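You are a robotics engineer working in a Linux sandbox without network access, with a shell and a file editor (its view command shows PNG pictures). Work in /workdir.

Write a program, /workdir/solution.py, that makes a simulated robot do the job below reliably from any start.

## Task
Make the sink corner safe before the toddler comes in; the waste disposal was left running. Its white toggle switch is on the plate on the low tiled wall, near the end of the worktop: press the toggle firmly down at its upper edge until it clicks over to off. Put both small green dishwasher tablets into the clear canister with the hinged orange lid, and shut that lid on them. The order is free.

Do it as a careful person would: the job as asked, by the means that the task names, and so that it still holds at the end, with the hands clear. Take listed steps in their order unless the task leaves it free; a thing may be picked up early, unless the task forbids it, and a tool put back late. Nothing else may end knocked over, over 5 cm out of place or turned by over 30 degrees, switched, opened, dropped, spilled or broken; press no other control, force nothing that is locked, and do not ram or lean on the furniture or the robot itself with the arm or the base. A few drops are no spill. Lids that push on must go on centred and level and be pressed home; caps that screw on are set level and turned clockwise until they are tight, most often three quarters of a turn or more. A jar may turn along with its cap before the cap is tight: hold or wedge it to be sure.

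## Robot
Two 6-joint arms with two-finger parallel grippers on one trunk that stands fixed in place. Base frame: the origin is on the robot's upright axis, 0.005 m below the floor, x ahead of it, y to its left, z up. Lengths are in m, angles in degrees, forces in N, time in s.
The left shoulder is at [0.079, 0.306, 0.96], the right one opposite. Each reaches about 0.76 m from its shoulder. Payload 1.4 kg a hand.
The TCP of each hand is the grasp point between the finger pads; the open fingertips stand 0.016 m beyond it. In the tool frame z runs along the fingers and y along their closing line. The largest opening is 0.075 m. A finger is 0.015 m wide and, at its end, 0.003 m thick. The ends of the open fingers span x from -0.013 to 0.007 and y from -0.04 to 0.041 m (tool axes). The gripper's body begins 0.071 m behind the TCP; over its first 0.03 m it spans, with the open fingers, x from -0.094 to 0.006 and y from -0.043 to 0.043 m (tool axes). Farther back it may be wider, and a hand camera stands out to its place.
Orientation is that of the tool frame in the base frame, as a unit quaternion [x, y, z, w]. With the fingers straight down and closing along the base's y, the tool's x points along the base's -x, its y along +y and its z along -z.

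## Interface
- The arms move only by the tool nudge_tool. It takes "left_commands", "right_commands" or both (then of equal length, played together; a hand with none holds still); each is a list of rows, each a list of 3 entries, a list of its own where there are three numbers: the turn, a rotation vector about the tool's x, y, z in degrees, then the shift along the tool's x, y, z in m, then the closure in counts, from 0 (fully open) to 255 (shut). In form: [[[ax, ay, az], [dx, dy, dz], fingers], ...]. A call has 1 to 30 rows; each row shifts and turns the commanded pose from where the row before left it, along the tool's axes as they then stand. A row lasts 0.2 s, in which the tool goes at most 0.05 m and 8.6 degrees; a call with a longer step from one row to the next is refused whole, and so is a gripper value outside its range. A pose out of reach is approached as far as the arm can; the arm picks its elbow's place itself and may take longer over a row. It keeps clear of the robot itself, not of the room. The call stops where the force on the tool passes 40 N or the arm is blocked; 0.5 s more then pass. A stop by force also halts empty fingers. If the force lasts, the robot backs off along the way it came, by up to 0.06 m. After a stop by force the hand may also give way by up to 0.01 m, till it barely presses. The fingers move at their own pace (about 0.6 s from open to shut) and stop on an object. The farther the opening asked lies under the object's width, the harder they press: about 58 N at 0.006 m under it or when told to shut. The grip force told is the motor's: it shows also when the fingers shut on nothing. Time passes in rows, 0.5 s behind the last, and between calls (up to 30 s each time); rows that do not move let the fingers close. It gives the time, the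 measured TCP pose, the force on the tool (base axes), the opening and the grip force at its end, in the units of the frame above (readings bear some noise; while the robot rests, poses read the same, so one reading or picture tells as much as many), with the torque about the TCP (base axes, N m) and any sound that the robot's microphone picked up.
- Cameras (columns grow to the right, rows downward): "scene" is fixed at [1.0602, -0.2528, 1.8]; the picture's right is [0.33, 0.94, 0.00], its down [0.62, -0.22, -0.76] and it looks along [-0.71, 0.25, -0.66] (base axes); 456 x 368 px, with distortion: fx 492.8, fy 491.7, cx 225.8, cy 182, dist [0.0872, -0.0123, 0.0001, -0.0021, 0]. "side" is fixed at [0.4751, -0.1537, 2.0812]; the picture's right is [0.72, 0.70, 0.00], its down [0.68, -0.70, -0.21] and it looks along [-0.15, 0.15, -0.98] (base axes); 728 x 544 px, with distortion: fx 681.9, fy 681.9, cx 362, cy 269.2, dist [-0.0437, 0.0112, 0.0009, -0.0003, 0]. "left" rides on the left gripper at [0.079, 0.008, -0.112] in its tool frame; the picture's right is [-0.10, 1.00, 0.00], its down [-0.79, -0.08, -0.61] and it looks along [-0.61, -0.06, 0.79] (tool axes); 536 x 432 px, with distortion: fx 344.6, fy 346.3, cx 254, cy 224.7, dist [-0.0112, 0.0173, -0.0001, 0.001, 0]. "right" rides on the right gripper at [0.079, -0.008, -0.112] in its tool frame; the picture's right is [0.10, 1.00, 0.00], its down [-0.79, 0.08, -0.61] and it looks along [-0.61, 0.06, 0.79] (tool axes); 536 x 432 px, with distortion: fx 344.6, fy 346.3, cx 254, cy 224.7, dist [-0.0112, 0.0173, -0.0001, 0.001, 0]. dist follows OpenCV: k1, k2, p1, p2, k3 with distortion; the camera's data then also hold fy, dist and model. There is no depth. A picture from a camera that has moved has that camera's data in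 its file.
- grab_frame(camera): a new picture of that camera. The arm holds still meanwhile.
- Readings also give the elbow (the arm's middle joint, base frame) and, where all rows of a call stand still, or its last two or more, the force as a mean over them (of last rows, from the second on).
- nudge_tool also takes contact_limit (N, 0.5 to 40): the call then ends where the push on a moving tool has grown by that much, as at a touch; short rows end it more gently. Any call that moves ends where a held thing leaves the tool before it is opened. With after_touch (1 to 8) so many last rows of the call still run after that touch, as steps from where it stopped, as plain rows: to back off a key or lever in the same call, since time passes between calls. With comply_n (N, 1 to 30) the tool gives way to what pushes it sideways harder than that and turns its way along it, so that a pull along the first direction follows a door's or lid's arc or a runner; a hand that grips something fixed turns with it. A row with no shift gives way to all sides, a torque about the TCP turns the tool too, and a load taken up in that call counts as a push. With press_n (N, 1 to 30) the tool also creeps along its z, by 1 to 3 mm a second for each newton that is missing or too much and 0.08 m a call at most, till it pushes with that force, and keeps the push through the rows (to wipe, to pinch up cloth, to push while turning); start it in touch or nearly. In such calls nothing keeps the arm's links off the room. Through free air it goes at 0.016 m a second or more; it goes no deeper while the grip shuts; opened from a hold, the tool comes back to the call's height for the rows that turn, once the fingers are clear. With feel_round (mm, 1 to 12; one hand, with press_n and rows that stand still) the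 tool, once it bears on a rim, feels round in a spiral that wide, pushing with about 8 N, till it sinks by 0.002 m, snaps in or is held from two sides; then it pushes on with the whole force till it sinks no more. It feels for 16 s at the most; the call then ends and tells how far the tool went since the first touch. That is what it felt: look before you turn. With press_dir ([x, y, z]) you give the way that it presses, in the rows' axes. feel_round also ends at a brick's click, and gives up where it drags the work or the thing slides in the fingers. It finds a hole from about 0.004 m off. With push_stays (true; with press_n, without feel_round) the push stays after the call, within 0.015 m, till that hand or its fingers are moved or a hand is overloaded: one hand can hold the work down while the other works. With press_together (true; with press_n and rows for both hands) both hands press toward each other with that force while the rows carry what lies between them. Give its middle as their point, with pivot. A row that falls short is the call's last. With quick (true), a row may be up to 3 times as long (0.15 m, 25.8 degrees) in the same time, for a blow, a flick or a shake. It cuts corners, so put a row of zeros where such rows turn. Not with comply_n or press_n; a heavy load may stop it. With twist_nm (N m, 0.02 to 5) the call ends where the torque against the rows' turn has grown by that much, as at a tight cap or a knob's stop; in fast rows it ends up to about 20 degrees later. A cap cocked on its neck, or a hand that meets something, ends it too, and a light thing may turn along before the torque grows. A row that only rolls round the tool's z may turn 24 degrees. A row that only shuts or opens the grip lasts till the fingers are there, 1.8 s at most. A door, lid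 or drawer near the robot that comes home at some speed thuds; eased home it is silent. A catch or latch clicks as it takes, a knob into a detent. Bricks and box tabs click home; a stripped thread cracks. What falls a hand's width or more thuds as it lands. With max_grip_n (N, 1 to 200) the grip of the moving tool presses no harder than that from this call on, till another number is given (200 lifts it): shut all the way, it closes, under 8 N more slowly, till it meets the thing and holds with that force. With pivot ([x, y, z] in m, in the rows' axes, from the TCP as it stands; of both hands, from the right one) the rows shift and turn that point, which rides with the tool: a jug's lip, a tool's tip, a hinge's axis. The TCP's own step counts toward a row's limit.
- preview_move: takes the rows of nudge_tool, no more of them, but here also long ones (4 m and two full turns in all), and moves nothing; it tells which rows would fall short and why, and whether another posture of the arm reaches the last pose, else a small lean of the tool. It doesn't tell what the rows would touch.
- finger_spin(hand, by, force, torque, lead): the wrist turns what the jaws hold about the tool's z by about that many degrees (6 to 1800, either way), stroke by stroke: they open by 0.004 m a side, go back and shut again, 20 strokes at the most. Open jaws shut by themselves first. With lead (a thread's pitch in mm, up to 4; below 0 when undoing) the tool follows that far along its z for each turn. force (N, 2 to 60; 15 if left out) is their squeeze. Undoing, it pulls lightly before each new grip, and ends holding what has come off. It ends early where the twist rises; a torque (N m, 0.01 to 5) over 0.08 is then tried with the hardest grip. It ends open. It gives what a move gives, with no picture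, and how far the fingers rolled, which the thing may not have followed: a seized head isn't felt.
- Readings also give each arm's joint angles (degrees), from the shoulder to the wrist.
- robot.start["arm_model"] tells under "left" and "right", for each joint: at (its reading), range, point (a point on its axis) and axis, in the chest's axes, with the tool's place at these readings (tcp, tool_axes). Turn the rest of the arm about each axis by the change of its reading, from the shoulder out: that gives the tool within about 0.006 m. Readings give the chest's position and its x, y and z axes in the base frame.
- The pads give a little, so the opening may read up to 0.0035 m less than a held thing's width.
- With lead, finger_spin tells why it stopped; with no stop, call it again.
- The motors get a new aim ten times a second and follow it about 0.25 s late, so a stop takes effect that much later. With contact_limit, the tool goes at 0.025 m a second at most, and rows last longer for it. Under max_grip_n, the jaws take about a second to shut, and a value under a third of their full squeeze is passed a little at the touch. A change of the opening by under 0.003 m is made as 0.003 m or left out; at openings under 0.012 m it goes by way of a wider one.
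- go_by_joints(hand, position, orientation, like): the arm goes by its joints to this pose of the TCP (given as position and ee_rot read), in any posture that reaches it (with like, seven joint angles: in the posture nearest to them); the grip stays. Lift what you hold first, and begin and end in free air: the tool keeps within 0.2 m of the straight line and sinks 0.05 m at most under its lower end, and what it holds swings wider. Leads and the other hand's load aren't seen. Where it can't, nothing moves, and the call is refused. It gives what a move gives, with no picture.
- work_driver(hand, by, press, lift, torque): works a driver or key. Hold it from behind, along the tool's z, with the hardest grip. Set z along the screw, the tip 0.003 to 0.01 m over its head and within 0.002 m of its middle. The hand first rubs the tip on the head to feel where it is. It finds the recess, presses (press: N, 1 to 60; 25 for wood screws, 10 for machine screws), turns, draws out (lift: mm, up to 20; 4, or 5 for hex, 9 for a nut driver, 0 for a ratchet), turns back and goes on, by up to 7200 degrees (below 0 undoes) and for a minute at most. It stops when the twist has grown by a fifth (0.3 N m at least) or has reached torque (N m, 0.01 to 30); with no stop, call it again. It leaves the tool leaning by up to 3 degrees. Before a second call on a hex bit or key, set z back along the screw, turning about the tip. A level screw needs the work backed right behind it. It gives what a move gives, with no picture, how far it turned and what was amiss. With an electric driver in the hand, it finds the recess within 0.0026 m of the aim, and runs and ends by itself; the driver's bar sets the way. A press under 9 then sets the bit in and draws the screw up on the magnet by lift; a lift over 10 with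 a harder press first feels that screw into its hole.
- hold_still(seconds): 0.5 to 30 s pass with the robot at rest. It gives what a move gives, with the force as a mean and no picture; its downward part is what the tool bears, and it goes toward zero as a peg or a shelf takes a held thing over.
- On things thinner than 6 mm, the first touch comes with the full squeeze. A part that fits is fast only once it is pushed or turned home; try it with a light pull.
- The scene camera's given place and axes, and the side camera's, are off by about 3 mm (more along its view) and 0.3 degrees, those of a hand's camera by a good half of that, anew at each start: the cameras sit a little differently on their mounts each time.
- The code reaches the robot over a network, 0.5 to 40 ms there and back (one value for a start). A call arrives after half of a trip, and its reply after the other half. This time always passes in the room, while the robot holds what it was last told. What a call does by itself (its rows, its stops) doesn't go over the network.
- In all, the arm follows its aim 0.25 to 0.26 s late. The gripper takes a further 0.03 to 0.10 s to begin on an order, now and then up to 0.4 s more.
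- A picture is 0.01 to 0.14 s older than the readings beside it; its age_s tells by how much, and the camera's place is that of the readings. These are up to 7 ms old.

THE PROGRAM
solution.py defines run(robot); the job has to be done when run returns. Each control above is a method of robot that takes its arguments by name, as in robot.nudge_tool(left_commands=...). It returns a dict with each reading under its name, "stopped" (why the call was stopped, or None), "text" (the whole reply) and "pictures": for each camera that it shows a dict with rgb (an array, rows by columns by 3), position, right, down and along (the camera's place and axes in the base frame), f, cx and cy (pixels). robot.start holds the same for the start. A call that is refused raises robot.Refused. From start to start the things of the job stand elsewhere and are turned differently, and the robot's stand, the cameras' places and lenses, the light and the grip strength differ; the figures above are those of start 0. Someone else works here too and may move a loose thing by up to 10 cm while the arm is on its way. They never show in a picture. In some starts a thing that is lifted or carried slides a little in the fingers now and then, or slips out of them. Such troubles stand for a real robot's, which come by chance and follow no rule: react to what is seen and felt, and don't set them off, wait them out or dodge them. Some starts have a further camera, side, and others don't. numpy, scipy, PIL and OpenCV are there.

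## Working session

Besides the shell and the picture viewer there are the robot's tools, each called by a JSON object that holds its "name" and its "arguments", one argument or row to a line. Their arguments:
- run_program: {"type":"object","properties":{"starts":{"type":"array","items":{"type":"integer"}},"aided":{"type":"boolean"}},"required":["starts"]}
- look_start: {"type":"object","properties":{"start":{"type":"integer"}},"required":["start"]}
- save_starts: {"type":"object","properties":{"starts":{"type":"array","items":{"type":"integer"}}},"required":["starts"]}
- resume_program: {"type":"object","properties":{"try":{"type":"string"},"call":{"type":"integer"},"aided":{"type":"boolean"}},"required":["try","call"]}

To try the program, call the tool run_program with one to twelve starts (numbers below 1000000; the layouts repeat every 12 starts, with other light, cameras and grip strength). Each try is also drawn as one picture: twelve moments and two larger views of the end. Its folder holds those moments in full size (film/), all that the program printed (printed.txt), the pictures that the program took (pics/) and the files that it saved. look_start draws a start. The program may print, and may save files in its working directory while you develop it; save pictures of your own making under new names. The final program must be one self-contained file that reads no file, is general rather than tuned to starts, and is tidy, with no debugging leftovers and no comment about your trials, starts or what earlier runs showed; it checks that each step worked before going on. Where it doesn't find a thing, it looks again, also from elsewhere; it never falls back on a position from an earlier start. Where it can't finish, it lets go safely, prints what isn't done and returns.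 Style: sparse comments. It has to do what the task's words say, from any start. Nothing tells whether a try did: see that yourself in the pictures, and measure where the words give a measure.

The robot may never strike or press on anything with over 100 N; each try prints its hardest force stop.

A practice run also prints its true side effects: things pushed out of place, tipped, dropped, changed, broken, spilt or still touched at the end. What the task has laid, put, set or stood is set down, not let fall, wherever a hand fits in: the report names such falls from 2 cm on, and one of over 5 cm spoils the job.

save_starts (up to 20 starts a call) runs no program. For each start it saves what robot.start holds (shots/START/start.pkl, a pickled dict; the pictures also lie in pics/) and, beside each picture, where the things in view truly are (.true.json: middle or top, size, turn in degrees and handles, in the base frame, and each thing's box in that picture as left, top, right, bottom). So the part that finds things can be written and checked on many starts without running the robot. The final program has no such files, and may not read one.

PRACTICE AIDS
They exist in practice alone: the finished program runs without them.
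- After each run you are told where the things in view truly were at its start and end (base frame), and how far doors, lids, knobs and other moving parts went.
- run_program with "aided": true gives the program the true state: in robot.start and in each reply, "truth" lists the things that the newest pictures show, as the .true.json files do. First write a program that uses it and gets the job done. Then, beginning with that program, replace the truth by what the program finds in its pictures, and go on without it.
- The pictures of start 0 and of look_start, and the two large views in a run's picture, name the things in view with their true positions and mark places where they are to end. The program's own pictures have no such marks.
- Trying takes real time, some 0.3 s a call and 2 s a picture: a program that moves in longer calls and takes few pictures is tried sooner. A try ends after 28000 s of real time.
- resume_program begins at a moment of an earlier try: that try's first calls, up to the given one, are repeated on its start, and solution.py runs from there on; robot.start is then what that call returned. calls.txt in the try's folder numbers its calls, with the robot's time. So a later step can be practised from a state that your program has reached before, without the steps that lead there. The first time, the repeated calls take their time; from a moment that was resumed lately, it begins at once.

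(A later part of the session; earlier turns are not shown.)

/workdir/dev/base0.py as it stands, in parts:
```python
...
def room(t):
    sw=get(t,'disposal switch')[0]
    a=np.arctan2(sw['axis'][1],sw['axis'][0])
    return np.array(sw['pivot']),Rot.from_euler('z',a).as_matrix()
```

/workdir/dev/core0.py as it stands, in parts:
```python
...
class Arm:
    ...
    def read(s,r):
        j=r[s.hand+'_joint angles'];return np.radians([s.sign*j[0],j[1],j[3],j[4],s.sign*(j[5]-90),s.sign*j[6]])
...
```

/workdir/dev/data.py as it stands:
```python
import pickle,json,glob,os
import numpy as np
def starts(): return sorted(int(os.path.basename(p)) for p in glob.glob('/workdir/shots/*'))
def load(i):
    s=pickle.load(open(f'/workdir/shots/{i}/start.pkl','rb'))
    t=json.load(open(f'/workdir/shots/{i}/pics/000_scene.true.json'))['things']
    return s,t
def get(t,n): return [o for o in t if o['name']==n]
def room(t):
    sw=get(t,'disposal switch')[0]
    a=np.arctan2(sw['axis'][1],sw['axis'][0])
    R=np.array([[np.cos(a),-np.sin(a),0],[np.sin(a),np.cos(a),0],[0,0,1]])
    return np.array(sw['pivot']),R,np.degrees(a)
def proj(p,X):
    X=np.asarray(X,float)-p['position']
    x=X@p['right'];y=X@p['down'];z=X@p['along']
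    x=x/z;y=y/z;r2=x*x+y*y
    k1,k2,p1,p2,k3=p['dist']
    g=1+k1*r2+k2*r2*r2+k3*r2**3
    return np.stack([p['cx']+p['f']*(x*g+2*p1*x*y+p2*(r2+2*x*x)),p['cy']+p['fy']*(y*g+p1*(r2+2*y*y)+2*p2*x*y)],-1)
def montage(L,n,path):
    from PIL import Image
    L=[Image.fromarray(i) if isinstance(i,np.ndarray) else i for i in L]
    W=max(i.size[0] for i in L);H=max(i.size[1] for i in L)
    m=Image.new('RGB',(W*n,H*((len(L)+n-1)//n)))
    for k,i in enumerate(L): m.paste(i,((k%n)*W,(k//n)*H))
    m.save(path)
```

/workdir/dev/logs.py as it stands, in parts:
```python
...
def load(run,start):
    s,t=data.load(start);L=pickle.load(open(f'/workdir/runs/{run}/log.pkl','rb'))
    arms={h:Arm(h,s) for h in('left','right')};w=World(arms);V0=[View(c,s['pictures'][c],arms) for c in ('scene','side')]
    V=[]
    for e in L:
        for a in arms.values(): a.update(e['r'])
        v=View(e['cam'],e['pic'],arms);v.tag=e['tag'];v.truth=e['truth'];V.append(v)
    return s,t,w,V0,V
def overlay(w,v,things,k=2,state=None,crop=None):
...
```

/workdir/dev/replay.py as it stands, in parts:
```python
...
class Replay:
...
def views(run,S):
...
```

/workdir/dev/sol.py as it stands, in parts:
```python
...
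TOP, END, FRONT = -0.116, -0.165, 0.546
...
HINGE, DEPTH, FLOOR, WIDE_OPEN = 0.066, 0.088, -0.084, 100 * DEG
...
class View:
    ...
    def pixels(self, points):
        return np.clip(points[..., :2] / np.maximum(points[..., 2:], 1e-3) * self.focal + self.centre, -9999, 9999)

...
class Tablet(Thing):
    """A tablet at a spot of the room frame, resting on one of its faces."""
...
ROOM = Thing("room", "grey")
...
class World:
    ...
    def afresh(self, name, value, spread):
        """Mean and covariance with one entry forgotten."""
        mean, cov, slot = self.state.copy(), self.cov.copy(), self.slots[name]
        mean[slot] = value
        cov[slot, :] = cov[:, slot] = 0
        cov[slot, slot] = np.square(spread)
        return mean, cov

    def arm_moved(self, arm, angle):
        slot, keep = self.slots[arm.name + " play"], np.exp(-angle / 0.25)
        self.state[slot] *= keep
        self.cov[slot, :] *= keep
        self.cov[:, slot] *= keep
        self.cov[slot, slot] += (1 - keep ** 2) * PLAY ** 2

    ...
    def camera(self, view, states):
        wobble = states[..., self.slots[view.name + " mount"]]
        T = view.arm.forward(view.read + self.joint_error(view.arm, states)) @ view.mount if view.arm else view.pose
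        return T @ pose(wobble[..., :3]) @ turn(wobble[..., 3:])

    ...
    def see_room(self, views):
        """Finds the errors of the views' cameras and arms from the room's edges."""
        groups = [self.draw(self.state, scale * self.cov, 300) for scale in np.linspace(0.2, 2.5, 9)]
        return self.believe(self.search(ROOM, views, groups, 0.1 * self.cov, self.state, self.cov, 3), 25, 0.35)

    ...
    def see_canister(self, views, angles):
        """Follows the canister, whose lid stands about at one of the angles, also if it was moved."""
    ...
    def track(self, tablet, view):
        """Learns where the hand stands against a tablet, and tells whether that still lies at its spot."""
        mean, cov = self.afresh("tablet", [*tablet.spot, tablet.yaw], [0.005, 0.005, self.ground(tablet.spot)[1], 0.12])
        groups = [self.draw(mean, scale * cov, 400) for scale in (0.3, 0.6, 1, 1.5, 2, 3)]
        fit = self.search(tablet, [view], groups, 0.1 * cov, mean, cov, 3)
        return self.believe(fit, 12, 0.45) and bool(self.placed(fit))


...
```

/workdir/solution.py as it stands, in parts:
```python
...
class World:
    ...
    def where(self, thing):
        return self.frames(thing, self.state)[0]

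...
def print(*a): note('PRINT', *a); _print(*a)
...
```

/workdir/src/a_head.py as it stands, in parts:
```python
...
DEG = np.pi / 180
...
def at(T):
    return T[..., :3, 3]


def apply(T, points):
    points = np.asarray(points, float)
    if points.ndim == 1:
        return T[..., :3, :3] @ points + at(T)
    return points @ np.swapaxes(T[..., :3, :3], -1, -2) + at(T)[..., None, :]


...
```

{"name": "run_program", "arguments": {
  "starts": [0,5,1,2],
  "aided": true
}}

```text
start 0: the program ran to its end; ended at 368 s after 191 calls; force stops 0; side effects: none; picture: runs/011_start0/film.png
truly, at the start (base frame, m): disposal switch middle [0.476, -0.261, 1.039], turned to 40.0 degrees (shut 0.0, open 40.0); dishwasher tablet middle [0.588, 0.18, 0.928], turned 57.0 degrees; vacuum canister middle [0.454, 0.03, 0.969], turned 20.0 degrees; dishwasher tablet middle [0.514, 0.233, 0.928], turned -48.0 degrees; vacuum canister lid middle [0.424, 0.112, 1.078], turned to 100.0 degrees (shut 0.0, open 100.0); dishwasher start button middle [0.398, 0.263, 0.796], slid to -0.0 (shut 0.0, open 0.002); vacuum canister pump middle [0.399, 0.18, 1.053], slid to -0.0 (shut 0.0, open 0.03); drying mat middle [0.51, 0.042, 0.923], its own corners [[0.692, -0.073, 0.925], [0.701, 0.127, 0.925], [0.337, 0.144, 0.923], [0.325, -0.045, 0.924]], 97% lying open
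truly, at the end (base frame, m): disposal switch middle [0.476, -0.261, 1.031], turned to -0.0 degrees (shut 0.0, open 40.0); dishwasher tablet middle [0.465, 0.015, 0.953], turned 91.0 degrees; vacuum canister middle [0.455, 0.029, 0.969], turned 20.0 degrees; dishwasher tablet middle [0.457, 0.009, 0.938], turned 2.0 degrees; vacuum canister lid middle [0.456, 0.026, 1.023], turned to -0.0 degrees (shut 0.0, open 100.0); vacuum indicator peg middle [0.432, -0.014, 1.033], slid to -0.0 (shut 0.0, open 0.01); vacuum canister pump middle [0.452, 0.038, 1.099], slid to -0.0 (shut 0.0, open 0.03); vacuum canister release button middle [0.5, 0.011, 1.03], slid to -0.0 (shut 0.0, open 0.004); drying mat middle [0.51, 0.042, 0.923], its own corners [[0.692, -0.073, 0.925], [0.701, 0.127, 0.925], [0.339, 0.144, 0.923], [0.325, -0.045, 0.923]], 97% lying open; pacifier middle [0.652, 0.012, 0.945], turned 92.0 degrees; bottle nipple middle [0.68, -0.172, 0.948], turned 91.0 degrees; shelf riser middle [0.403, -0.429, 1.235], turned 91.0 degrees; pill bottle middle [0.39, -0.387, 1.37], turned 106.0 degrees; pill bottle middle [0.436, -0.387, 1.378], turned 112.0 degrees; plastic cup middle [0.775, -0.08, 1.016], turned 91.0 degrees; travel tumbler middle [0.543, -0.448, 1.23], turned 91.0 degrees
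truly, parts that move: disposal switch turns from 0 (shut) to 40 (open) degrees: 40 at the start, -0 to 40 on the way, -0 at the end; vacuum canister lid turns from 0 (shut) to 100 (open) degrees: 100 at the start, -0 to 100 on the way, -0 at the end; dishwasher start button slides from 0 (shut) to 2 (open) mm: -0 at the start, -0 to -0 on the way, -0 at the end; vacuum canister pump slides from 0 (shut) to 30 (open) mm: -0 at the start, -0 to -0 on the way, -0 at the end; dishwasher program dial turns from 0 (shut) to 240 (open) degrees: 0 at the start, 0 to 0 on the way, 0 at the end; dishwasher power button slides from 0 (shut) to 2 (open) mm: -0 at the start, -0 to -0 on the way, -0 at the end; vacuum canister release button slides from 0 (shut) to 4 (open) mm: -0 at the start, -0 to -0 on the way, -0 at the end; vacuum indicator peg slides from 0 (shut) to 10 (open) mm: -0 at the start, -0 to -0 on the way, -0 at the end
   heard 37 click
   heard 163 thud

start 5: the program ran to its end; ended at 325 s after 214 calls; force stops 0; side effects: none; picture: runs/011_start5/film.png
truly, at the start (base frame, m): disposal switch middle [0.551, -0.308, 1.038], turned to 40.0 degrees (shut 0.0, open 40.0); dishwasher tablet middle [0.654, 0.191, 0.927], turned 33.0 degrees; vacuum canister middle [0.551, -0.094, 0.968], turned 82.0 degrees; dishwasher tablet middle [0.571, 0.15, 0.927], turned 12.0 degrees; vacuum canister lid middle [0.463, -0.085, 1.077], turned to 100.0 degrees (shut 0.0, open 100.0); dishwasher start button middle [0.415, 0.204, 0.795], slid to -0.0 (shut 0.0, open 0.002); vacuum canister pump middle [0.392, -0.074, 1.05], slid to -0.0 (shut 0.0, open 0.03); vacuum indicator peg middle [0.443, -0.119, 1.103], slid to -0.0 (shut 0.0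, open 0.01); dishwasher program dial middle [0.69, 0.246, 0.801], turned to 0.0 degrees (shut 0.0, open 240.0); vacuum canister release button middle [0.455, -0.048, 1.106], slid to -0.0 (shut 0.0, open 0.004); drying mat middle [0.559, -0.012, 0.922], its own corners [[0.75, -0.1, 0.925], [0.74, 0.094, 0.924], [0.364, 0.066, 0.922], [0.403, -0.132, 0.923]], 97% lying open; pacifier middle [0.699, -0.028, 0.942], turned 92.0 degrees
truly, at the end (base frame, m): disposal switch middle [0.551, -0.308, 1.03], turned to -0.0 degrees (shut 0.0, open 40.0); dishwasher tablet middle [0.654, 0.191, 0.927], turned 33.0 degrees; vacuum canister middle [0.551, -0.094, 0.968], turned 82.0 degrees; dishwasher tablet middle [0.571, 0.15, 0.927], turned 12.0 degrees; vacuum canister lid middle [0.463, -0.085, 1.077], turned to 100.0 degrees (shut 0.0, open 100.0); vacuum indicator peg middle [0.443, -0.119, 1.103], slid to -0.0 (shut 0.0, open 0.01); vacuum canister pump middle [0.392, -0.074, 1.05], slid to -0.0 (shut 0.0, open 0.03); vacuum canister release button middle [0.455, -0.048, 1.106], slid to -0.0 (shut 0.0, open 0.004); shelf riser middle [0.497, -0.484, 1.234], turned 97.0 degrees; pill bottle middle [0.48, -0.443, 1.369], turned 112.0 degrees; medicine basket middle [0.497, -0.484, 1.396], turned 97.0 degrees; drying mat middle [0.559, -0.012, 0.922], its own corners [[0.75, -0.1, 0.925], [0.74, 0.094, 0.924], [0.364, 0.066, 0.922], [0.403, -0.132, 0.923]], 97% lying open; pill bottle middle [0.525, -0.438, 1.377], turned 118.0 degrees; pill bottle middle [0.482, -0.49, 1.387], turned 97.0 degrees; travel tumbler middle [0.638, -0.487, 1.229], turned 97.0 degrees; pill bottle cap middle [0.48, -0.443, 1.407], turned 112.0 degrees
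truly, parts that move: disposal switch turns from 0 (shut) to 40 (open) degrees: 40 at the start, -0 to 40 on the way, -0 at the end; vacuum canister lid turns from 0 (shut) to 100 (open) degrees: 100 at the start, 100 to 100 on the way, 100 at the end; dishwasher start button slides from 0 (shut) to 2 (open) mm: -0 at the start, -0 to -0 on the way, -0 at the end; vacuum canister pump slides from 0 (shut) to 30 (open) mm: -0 at the start, -0 to -0 on the way, -0 at the end; vacuum indicator peg slides from 0 (shut) to 10 (open) mm: -0 at the start, -0 to -0 on the way, -0 at the end; dishwasher program dial turns from 0 (shut) to 240 (open) degrees: 0 at the start, 0 to 0 on the way, 0 at the end; vacuum canister release button slides from 0 (shut) to 4 (open) mm: -0 at the start, -0 to -0 on the way, -0 at the end
   heard 32 click
store_tablets: the tablet does not lie as expected
store_tablets: the tablet does not lie as expected
store_tablets: the tablet does not lie as expected
store_tablets: the tablet does not lie as expected
store_tablets: the tablet does not lie as expected
store_tablets: the tablet does not lie as expected
store_tablets: the tablet does not lie as expected
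store_tablets: the tablet does not lie as expected
store_tablets: the tablet does not lie as expected
store_tablets: the tablet does not lie as expected
store_tablets: the tablet does not lie as expected
store_tablets: the tablet does not lie as expected
Not done: the tablets are not both in the canister
Not done: the lid is not shut

start 1: the program ran to its end; ended at 328 s after 227 calls; force stops 0; side effects: none; picture: runs/011_start1/film.png
truly, at the start (base frame, m): disposal switch middle [0.645, -0.319, 1.04], turned to 40.0 degrees (shut 0.0, open 40.0); dishwasher tablet middle [0.683, 0.143, 0.928], turned 150.0 degrees; vacuum canister middle [0.557, -0.053, 0.97], turned -92.0 degrees; dishwasher tablet middle [0.525, 0.189, 0.928], turned 35.0 degrees; vacuum canister lid middle [0.642, -0.055, 1.081], turned to 100.0 degrees (shut 0.0, open 100.0); drying mat middle [0.655, -0.023, 0.924], its own corners [[0.849, -0.109, 0.926], [0.83, 0.082, 0.925], [0.482, 0.066, 0.923], [0.495, -0.123, 0.923]], 92% lying open; dishwasher program dial middle [0.812, 0.228, 0.803], turned to 0.0 degrees (shut 0.0, open 240.0)
truly, at the end (base frame, m): disposal switch middle [0.645, -0.319, 1.031], turned to -0.0 degrees (shut 0.0, open 40.0); dishwasher tablet middle [0.683, 0.143, 0.928], turned 150.0 degrees; vacuum canister middle [0.557, -0.053, 0.97], turned -92.0 degrees; dishwasher tablet middle [0.557, -0.047, 0.94], turned 5.0 degrees; vacuum canister lid middle [0.642, -0.055, 1.081], turned to 100.0 degrees (shut 0.0, open 100.0); vacuum canister release button middle [0.653, -0.091, 1.11], slid to -0.0 (shut 0.0, open 0.004); shelf riser middle [0.582, -0.491, 1.235], turned 94.0 degrees; pill bottle middle [0.567, -0.45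, 1.37], turned 109.0 degrees; medicine basket middle [0.582, -0.491, 1.397], turned 94.0 degrees; vacuum indicator peg middle [0.658, -0.019, 1.109], slid to -0.0 (shut 0.0, open 0.01); drying mat middle [0.655, -0.023, 0.924], its own corners [[0.849, -0.109, 0.926], [0.83, 0.082, 0.925], [0.482, 0.066, 0.923], [0.495, -0.123, 0.923]], 92% lying open; pill bottle middle [0.612, -0.447, 1.378], turned 115.0 degrees; vacuum canister pump middle [0.715, -0.057, 1.057], slid to -0.0 (shut 0.0, open 0.03); travel tumbler middle [0.723, -0.502, 1.231], turned 94.0 degrees
truly, parts that move: disposal switch turns from 0 (shut) to 40 (open) degrees: 40 at the start, -0 to 40 on the way, -0 at the end; vacuum canister lid turns from 0 (shut) to 100 (open) degrees: 100 at the start, 100 to 100 on the way, 100 at the end; dishwasher program dial turns from 0 (shut) to 240 (open) degrees: 0 at the start, 0 to 0 on the way, 0 at the end; vacuum indicator peg slides from 0 (shut) to 10 (open) mm: -0 at the start, -0 to -0 on the way, -0 at the end; vacuum canister release button slides from 0 (shut) to 4 (open) mm: -0 at the start, -0 to -0 on the way, -0 at the end; vacuum canister pump slides from 0 (shut) to 30 (open) mm: -0 at the start, -0 to -0 on the way, -0 at the end; dishwasher power button slides from 0 (shut) to 2 (open) mm: -0 at the start, -0 to -0 on the way, -0 at the end
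   heard 43 click
store_tablets: the tablet does not lie as expected
store_tablets: the tablet does not lie as expected
store_tablets: the tablet does not lie as expected
store_tablets: the tablet does not lie as expected
store_tablets: the tablet does not lie as expected
store_tablets: the tablet does not lie as expected
store_tablets: the tablet does not lie as expected
store_tablets: the tablet does not lie as expected
store_tablets: the tablet does not lie as expected
store_tablets: the tablet does not lie as expected
store_tablets: the tablet does not lie as expected
store_tablets: the tablet does not lie as expected
Not done: the tablets are not both in the canister
Not done: the lid is not shut

start 2: the program ran to its end; ended at 306 s after 202 calls; force stops 0; side effects: none; picture: runs/011_start2/film.png
truly, at the start (base frame, m): disposal switch middle [0.793, -0.112, 1.041], turned to 40.0 degrees (shut 0.0, open 40.0); dishwasher tablet middle [0.624, 0.418, 0.929], turned 21.0 degrees; vacuum canister middle [0.61, 0.148, 0.97], turned 33.0 degrees; dishwasher tablet middle [0.514, 0.228, 0.929], turned 129.0 degrees; vacuum canister lid middle [0.562, 0.221, 1.08], turned to 100.0 degrees (shut 0.0, open 100.0); dishwasher start button middle [0.398, 0.241, 0.798], slid to -0.0 (shut 0.0, open 0.002); vacuum canister pump middle [0.523, 0.282, 1.054], slid to -0.0 (shut 0.0, open 0.03); vacuum indicator peg middle [0.524, 0.214, 1.108], slid to -0.0 (shut 0.0, open 0.01); dishwasher program dial middle [0.604, 0.428, 0.804], turned to 0.0 degrees (shut 0.0, open 240.0); vacuum canister release button middle [0.586, 0.251, 1.108], slid to -0.0 (shut 0.0, open 0.004); drying mat middle [0.631, 0.139, 0.925], its own corners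 [[0.842, 0.172, 0.927], [0.725, 0.327, 0.926], [0.424, 0.107, 0.925], [0.55, -0.051, 0.925]], 100% lying open; dishwasher power button middle [0.655, 0.458, 0.798], slid to -0.0 (shut 0.0, open 0.002)
truly, at the end (base frame, m): disposal switch middle [0.793, -0.112, 1.033], turned to -0.0 degrees (shut 0.0, open 40.0); dishwasher tablet middle [0.636, 0.124, 0.94], turned 34.0 degrees; vacuum canister middle [0.61, 0.148, 0.97], turned 33.0 degrees; dishwasher tablet middle [0.514, 0.228, 0.929], turned 129.0 degrees; vacuum canister lid middle [0.562, 0.221, 1.08], turned to 100.0 degrees (shut 0.0, open 100.0); vacuum canister pump middle [0.523, 0.282, 1.054], slid to -0.0 (shut 0.0, open 0.03); vacuum indicator peg middle [0.524, 0.214, 1.108], slid to -0.0 (shut 0.0, open 0.01); vacuum canister release button middle [0.586, 0.251, 1.108], slid to -0.0 (shut 0.0, open 0.004); dishwasher start button middle [0.398, 0.241, 0.798], slid to -0.0 (shut 0.0, open 0.002); drying mat middle [0.631, 0.139, 0.925], its own corners [[0.842, 0.172, 0.927], [0.725, 0.327, 0.926], [0.424, 0.107, 0.925], [0.55, -0.051, 0.925]], 100% lying open; dishwasher program dial middle [0.604, 0.428, 0.804], turned to 0.0 degrees (shut 0.0, open 240.0); pacifier middle [0.76, 0.204, 0.945], turned 126.0 degrees; dishwasher power button middle [0.655, 0.458, 0.798], slid to -0.0 (shut 0.0, open 0.002)
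truly, parts that move: disposal switch turns from 0 (shut) to 40 (open) degrees: 40 at the start, -0 to 40 on the way, -0 at the end; vacuum canister lid turns from 0 (shut) to 100 (open) degrees: 100 at the start, 100 to 100 on the way, 100 at the end; dishwasher start button slides from 0 (shut) to 2 (open) mm: -0 at the start, -0 to -0 on the way, -0 at the end; vacuum canister pump slides from 0 (shut) to 30 (open) mm: -0 at the start, -0 to -0 on the way, -0 at the end; vacuum indicator peg slides from 0 (shut) to 10 (open) mm: -0 at the start, -0 to -0 on the way, -0 at the end; dishwasher program dial turns from 0 (shut) to 240 (open) degrees: 0 at the start, 0 to 0 on the way, 0 at the end; vacuum canister release button slides from 0 (shut) to 4 (open) mm: -0 at the start, -0 to -0 on the way, -0 at the end; dishwasher power button slides from 0 (shut) to 2 (open) mm: -0 at the start, -0 to -0 on the way, -0 at the end
   heard 37 click
store_tablets: the tablet does not lie as expected
store_tablets: the tablet does not lie as expected
store_tablets: the tablet does not lie as expected
store_tablets: the tablet does not lie as expected
store_tablets: the tablet does not lie as expected
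store_tablets: the tablet does not lie as expected
store_tablets: the tablet does not lie as expected
store_tablets: the tablet does not lie as expected
store_tablets: the tablet does not lie as expected
store_tablets: the tablet does not lie as expected
store_tablets: the tablet does not lie as expected
store_tablets: the tablet does not lie as expected
Not done: the tablets are not both in the canister
Not done: the lid is not shut
```

```bash
cd /workdir/runs && for s in 5 1 2; do echo == $s; n=$(grep -n 'as expected' 011_start$s/notes.txt | sed -n 2p | cut -d: -f1); head -$n 011_start$s/notes.txt | grep -E 'Grasp|see tablet|PRINT|observed|settled' | tail -20 | cut -c1-170; done
```

```text
== 5
 39    89 plan Grasp right 99.0
 39    89 plan Grasp left 0.0 [3.141, 0.453, -0.0, 0.0, 0.454] [0. 0. 0. 0. 0. 0. 0. 0. 0. 0. 0. 0.]
 39    89 plan Grasp right 1.8 [3.272, 0.901, 0.195, -0.005, 0.895] [0.2 0.9 0.  0.  0.  0.2 0.3 0.8 0.4 0.3 0.  0. ]
 44   105   settled [-1, 0, 2] trim [-0.4  0.7  0.3 -0.7 -0.3 -0.1]
 47   105   see tablet ok sup 23 sh 0.64 sur 0 [23.] at [77, 465, -108] in tool [-2, -9, 84]
 48   109   settled [2, 0, 1] trim [-0.4  0.7  0.3 -0.7 -0.3 -0.1]
 49   109   see tablet ok sup 21 sh 0.58 sur 0 [21.] at [76, 464, -108] in tool [1, -4, 37]
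 55   118   settled [1, 1, 4] trim [-0.2  1.5 -0.2  2.1  0.3 -0.2]
 56   118   see tablet NO sup 15 sh 0.41 sur 0 [15.] at [76, 464, -108] in tool [5, -3, 19]
 57   124 PRINT store_tablets: the tablet does not lie as expected
 60   124 observed True loose [[162, 494, -109], [73, 463, -109]] stored []
 60   124 plan Grasp left 0.0 [-0.025, 0.775, -0.008, -0.0, 0.77] [0.  0.  0.  0.  0.  0.  0.  0.  0.  0.2 0.  0. ]
 60   124 plan Grasp right 99.0
 60   124 plan Grasp left 0.0 [-3.141, 0.451, 0.0, 0.0, 0.45] [0. 0. 0. 0. 0. 0. 0. 0. 0. 0. 0. 0.]
 60   124 plan Grasp right 1.7 [-3.021, 0.899, 0.195, -0.004, 0.968] [0.2 0.9 0.  0.  0.  0.2 0.2 0.8 0.3 0.3 0.  0. ]
 64   133   settled [0, 0, 0] trim [ 0.1 -1.1 -0.  -0.2  0.1  0.1]
 67   133   see tablet ok sup 23 sh 0.64 sur 1 [23.] at [74, 466, -108] in tool [-8, -3, 81]
 71   140   settled [0, 0, -1] trim [-0.3  0.9 -0.1  0.3 -0.3 -0.5]
 72   140   see tablet ok sup 20 sh 0.57 sur 0 [20.] at [75, 464, -108] in tool [-3, -5, 37]
 73   144 PRINT store_tablets: the tablet does not lie as expected
== 1
 59   124   settled [-1, 0, 1] trim [ 0.1  0.9 -0.6  0.7  0.3  0. ]
 60   124   see tablet ok sup 28 sh 0.60 sur 0 [28.] at [-86, 527, -108] in tool [-2, -1, 32]
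 66   132   settled [0, 1, 3] trim [-0.6  2.6 -3.2  2.8 -0.4 -0.1]
 67   132   see tablet ok sup 19 sh 0.53 sur 1 [19.] at [-86, 526, -109] in tool [-1, -2, 12]
 75   149 observed True loose [[69, 468, -109]] stored []
 80   155   settled [1, 0, -2] trim [-0.2  0.2 -1.1  0.1 -0.  -0.2]
 84   162   settled [0, 0, 0] trim [-0.2 -0.8  0.1 -0.4 -0.1 -0.4]
 89   168   settled [0, -1, -2] trim [-0.3  1.  -0.9  0.3 -0.4 -0.3]
 95   177 observed True loose [[69, 468, -109]] stored [[-67, 288, -97]]
 95   177 plan Grasp left 0.1 [3.143, 0.788, 0.015, -0.0, 0.788] [0.  0.1 0.  0.  0.  0.  0.  0.1 0.  0.2 0.  0. ]
 95   177 plan Grasp right 99.0
100   196   settled [-1, 2, 1] trim 0.0
103   196   see tablet ok sup 30 sh 0.62 sur 9 [30.] at [76, 459, -108] in tool [-6, -5, 85]
104   199 PRINT store_tablets: the tablet does not lie as expected
107   199 observed True loose [[69, 469, -109]] stored [[-68, 286, -97]]
107   199 plan Grasp left 0.0 [-3.142, 0.789, 0.01, -0.0, 0.79] [0.  0.  0.  0.  0.  0.  0.  0.  0.  0.2 0.  0. ]
107   199 plan Grasp right 99.0
111   207   settled [-1, 0, -1] trim [ 0.2 -0.5 -0.7  0.1  0.2 -0.2]
114   207   see tablet ok sup 29 sh 0.61 sur 7 [29.] at [75, 459, -108] in tool [-8, 0, 82]
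115   210 PRINT store_tablets: the tablet does not lie as expected
== 2
 55   127   settled [-1, -1, 2] trim [ 0.   1.2 -1.6  0.7  0.1  0.2]
 56   127   see tablet ok sup 29 sh 0.61 sur 0 [29.] at [215, 529, -109] in tool [0, 4, 36]
 62   134   settled [0, 0, 2] trim [-0.   2.5 -1.6  0.6  0.1 -0.2]
 63   134   see tablet ok sup 28 sh 0.59 sur 0 [28.] at [217, 528, -109] in tool [-1, 0, 14]
 72   155 observed True loose [[6, 451, -109]] stored []
 73   156   settled [0, 1, 1] trim [-0.2  0.4 -0.3  0.3  0.  -0.4]
 78   164   settled [0, 0, -1] trim [ 0.4  0.8 -1.6  0.5  0.6  0.4]
 83   170   settled [0, 0, -2] trim [ 0.1  0.3 -0.4 -0.1  0.3  0.4]
 89   178 observed True loose [[6, 451, -109]] stored [[32, 292, -97]]
 89   178 plan Grasp left 0.6 [-3.046, 1.382, -0.011, -0.002, 1.099] [0.  0.2 0.  0.3 0.  0.1 0.2 0.  0.2 0.6 0.2 0. ]
 89   178 plan Grasp right 27.9 [-1.723, 0.932, 0.2, -0.008, 1.045] [1.  1.2 0.  1.3 0.  0.4 0.3 0.8 0.7 0.3 0.1 0. ]
 94   200   settled [-2, 0, -2] trim 0.0
 97   200   see tablet NO sup 0 sh 0.01 sur 0 [0.] at [218, 528, -109] in tool [19, 213, 19]
 98   202 PRINT store_tablets: the tablet does not lie as expected
101   202 observed True loose [[6, 451, -109]] stored [[32, 292, -97]]
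101   202 plan Grasp left 0.6 [3.236, 1.384, -0.008, -0.002, 1.098] [0.  0.2 0.  0.3 0.  0.1 0.2 0.  0.1 0.6 0.2 0. ]
101   202 plan Grasp right 28.0 [-1.724, 0.931, 0.2, -0.008, 1.014] [0.9 1.2 0.  1.3 0.  0.4 0.3 0.8 0.7 0.3 0.1 0. ]
103   208   settled [1, 1, -2] trim 0.0
106   208   see tablet NO sup 0 sh 0.01 sur 0 [0.] at [218, 528, -109] in tool [21, 219, 22]
107   210 PRINT store_tablets: the tablet does not lie as expected
```

```bash
cd /workdir/dev && export OMP_NUM_THREADS=1 OPENBLAS_NUM_THREADS=1 && cat > show.py <<'E'
# replays a run with its own solution.py and draws the state right after the given calls' fits
import sys,runpy,numpy as np,replay,data,cv2,io,contextlib,os
run=sys.argv[1];ks=[int(x) for x in sys.argv[3:]]
src=open(f'/workdir/runs/{run}/solution.py').read().split('\nimport pickle, time')[0]
G={};exec(src,G)
exec(open('logs.py').read().split('def overlay')[1].join(['def overlay','']),G)
r=replay.Replay(run);ims=[];views={};J=[]
v0=G['Driver'].view
def view(s,c): v=v0(s,c);views[r.k]=v;J[:]=[s];return v
G['Driver'].view=view
n0=r.next
def nxt(name,**kw):
    if name=='nudge_tool':
        for k in [k for k in ks if k<=r.k]:
            w=J[0].world;ks.remove(k);ims.append(G['overlay'](w,views[k],[G['ROOM'],G['CANISTER']]+w.tablets,1.3))
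            for t in data.get(r.log[k][2].get('truth',r.log[0][2].get('truth',[])),'dishwasher tablet'): print(k,'true',(G['apply'](np.linalg.inv(w.where(G['ROOM'])),t['centre'])*1e3).round())
        if not ks: raise replay.End()
    return n0(name,**kw)
r.next=nxt
try: G['run'](r)
except replay.End as e: print('end',r.k)
data.montage(ims,min(len(ims),2),'/workdir/pics/'+sys.argv[2]+'.png')
E
(python3 show.py 011_start2 a 97 95 &  python3 show.py 011_start1 b 103 ; wait; python3 show.py 011_start5 c 56); python3 - <<'E'
import data,numpy as np
from PIL import Image
a,b,c=[np.array(Image.open(f'/workdir/pics/{n}.png').convert('RGB')) for n in 'abc']
h=a.shape[1]//2
data.montage([a[:,:h],a[:,h:],b,c],2,'/workdir/pics/a.png')
E
```

```text
103 true [  68.  472. -108.]
103 true [-70. 291. -96.]
end 103
97 true [ 31. 292. -96.]
97 true [   4.  451. -107.]
95 true [ 31. 292. -96.]
95 true [   4.  451. -107.]
end 97
56 true [ 161.  491. -110.]
56 true [  73.  460. -110.]
end 56
```

View /workdir/pics/a.png

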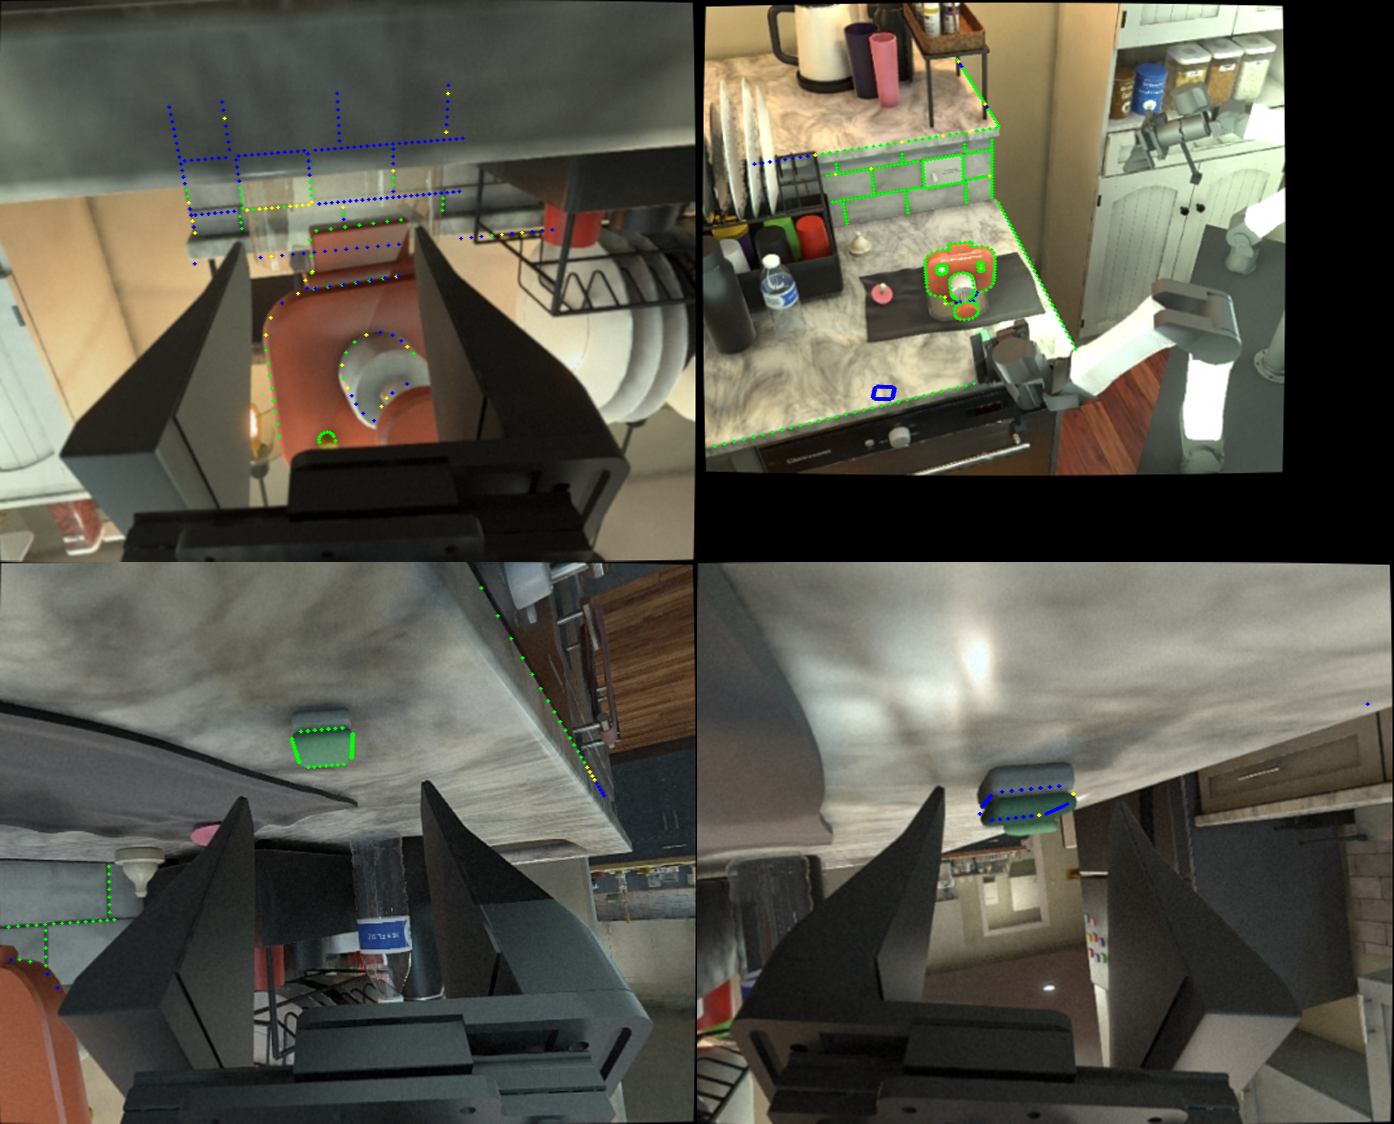

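```bash
cd /workdir/dev && export OMP_NUM_THREADS=1 OPENBLAS_NUM_THREADS=1 && cat > t_slab.py <<'E'
from logs import *
import replay,sol
ims=[]
for run,ks in (('009_start19',(5,53,206,167)),('011_start1',(5,8))):
  w,V0,V=replay.views(run,sol);s,t=data.load(int(run.split('start')[1]));o,R,yaw=data.room(t)
  w.state,w.cov=w.afresh('room',np.r_[o,yaw*DEG],[.0005,.0005,.0005,.004]);w.see_room(V0);w.see_canister(V0,[WIDE_OPEN])
  for n,v in enumerate(V):
    if not v.arm or (n>4 and v.k not in ks): continue
    w.arm_moved(v.arm,1);w.see_room([v])
    if v.k in ks or (run[2]=='1' and n<2):
        if v.k==53:
            tb=min(data.get(v.truth,'dishwasher tablet'),key=lambda t:norm(t['centre']-at(v.pose)))
            print(w.track(Tablet(apply(inv(w.where(ROOM)),tb['centre']),tb['yaw']*DEG-w['room'][3]),v))
        im=overlay(w,v,[ROOM],1);T=inv(w.camera(v,w.state))@w.where(ROOM);print(v.k,at(inv(T)))
        for d,c in ((.03,(255,0,0)),(.04,(255,0,255))):
            for p in v.pixels(apply(T,np.r_[np.linspace((END,0,TOP-d),(END,FRONT,TOP-d),20),np.linspace((END,FRONT,TOP-d),(.7,FRONT,TOP-d),30)])): cv2.circle(im,tuple(p.astype(int)),1,c,-1)
        ims.append(im)
data.montage(ims[:6],3,'/workdir/pics/a.png')
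E
python3 t_slab.py
```

```text
5 [-0.26  0.29  0.09]
True
53 [ 0.15  0.67 -0.01]
167 [-0.09  0.6   0.1 ]
206 [-0.26  0.43  0.2 ]
7 [-0.28  0.24  0.11]
11 [-0.12  0.38  0.11]
```

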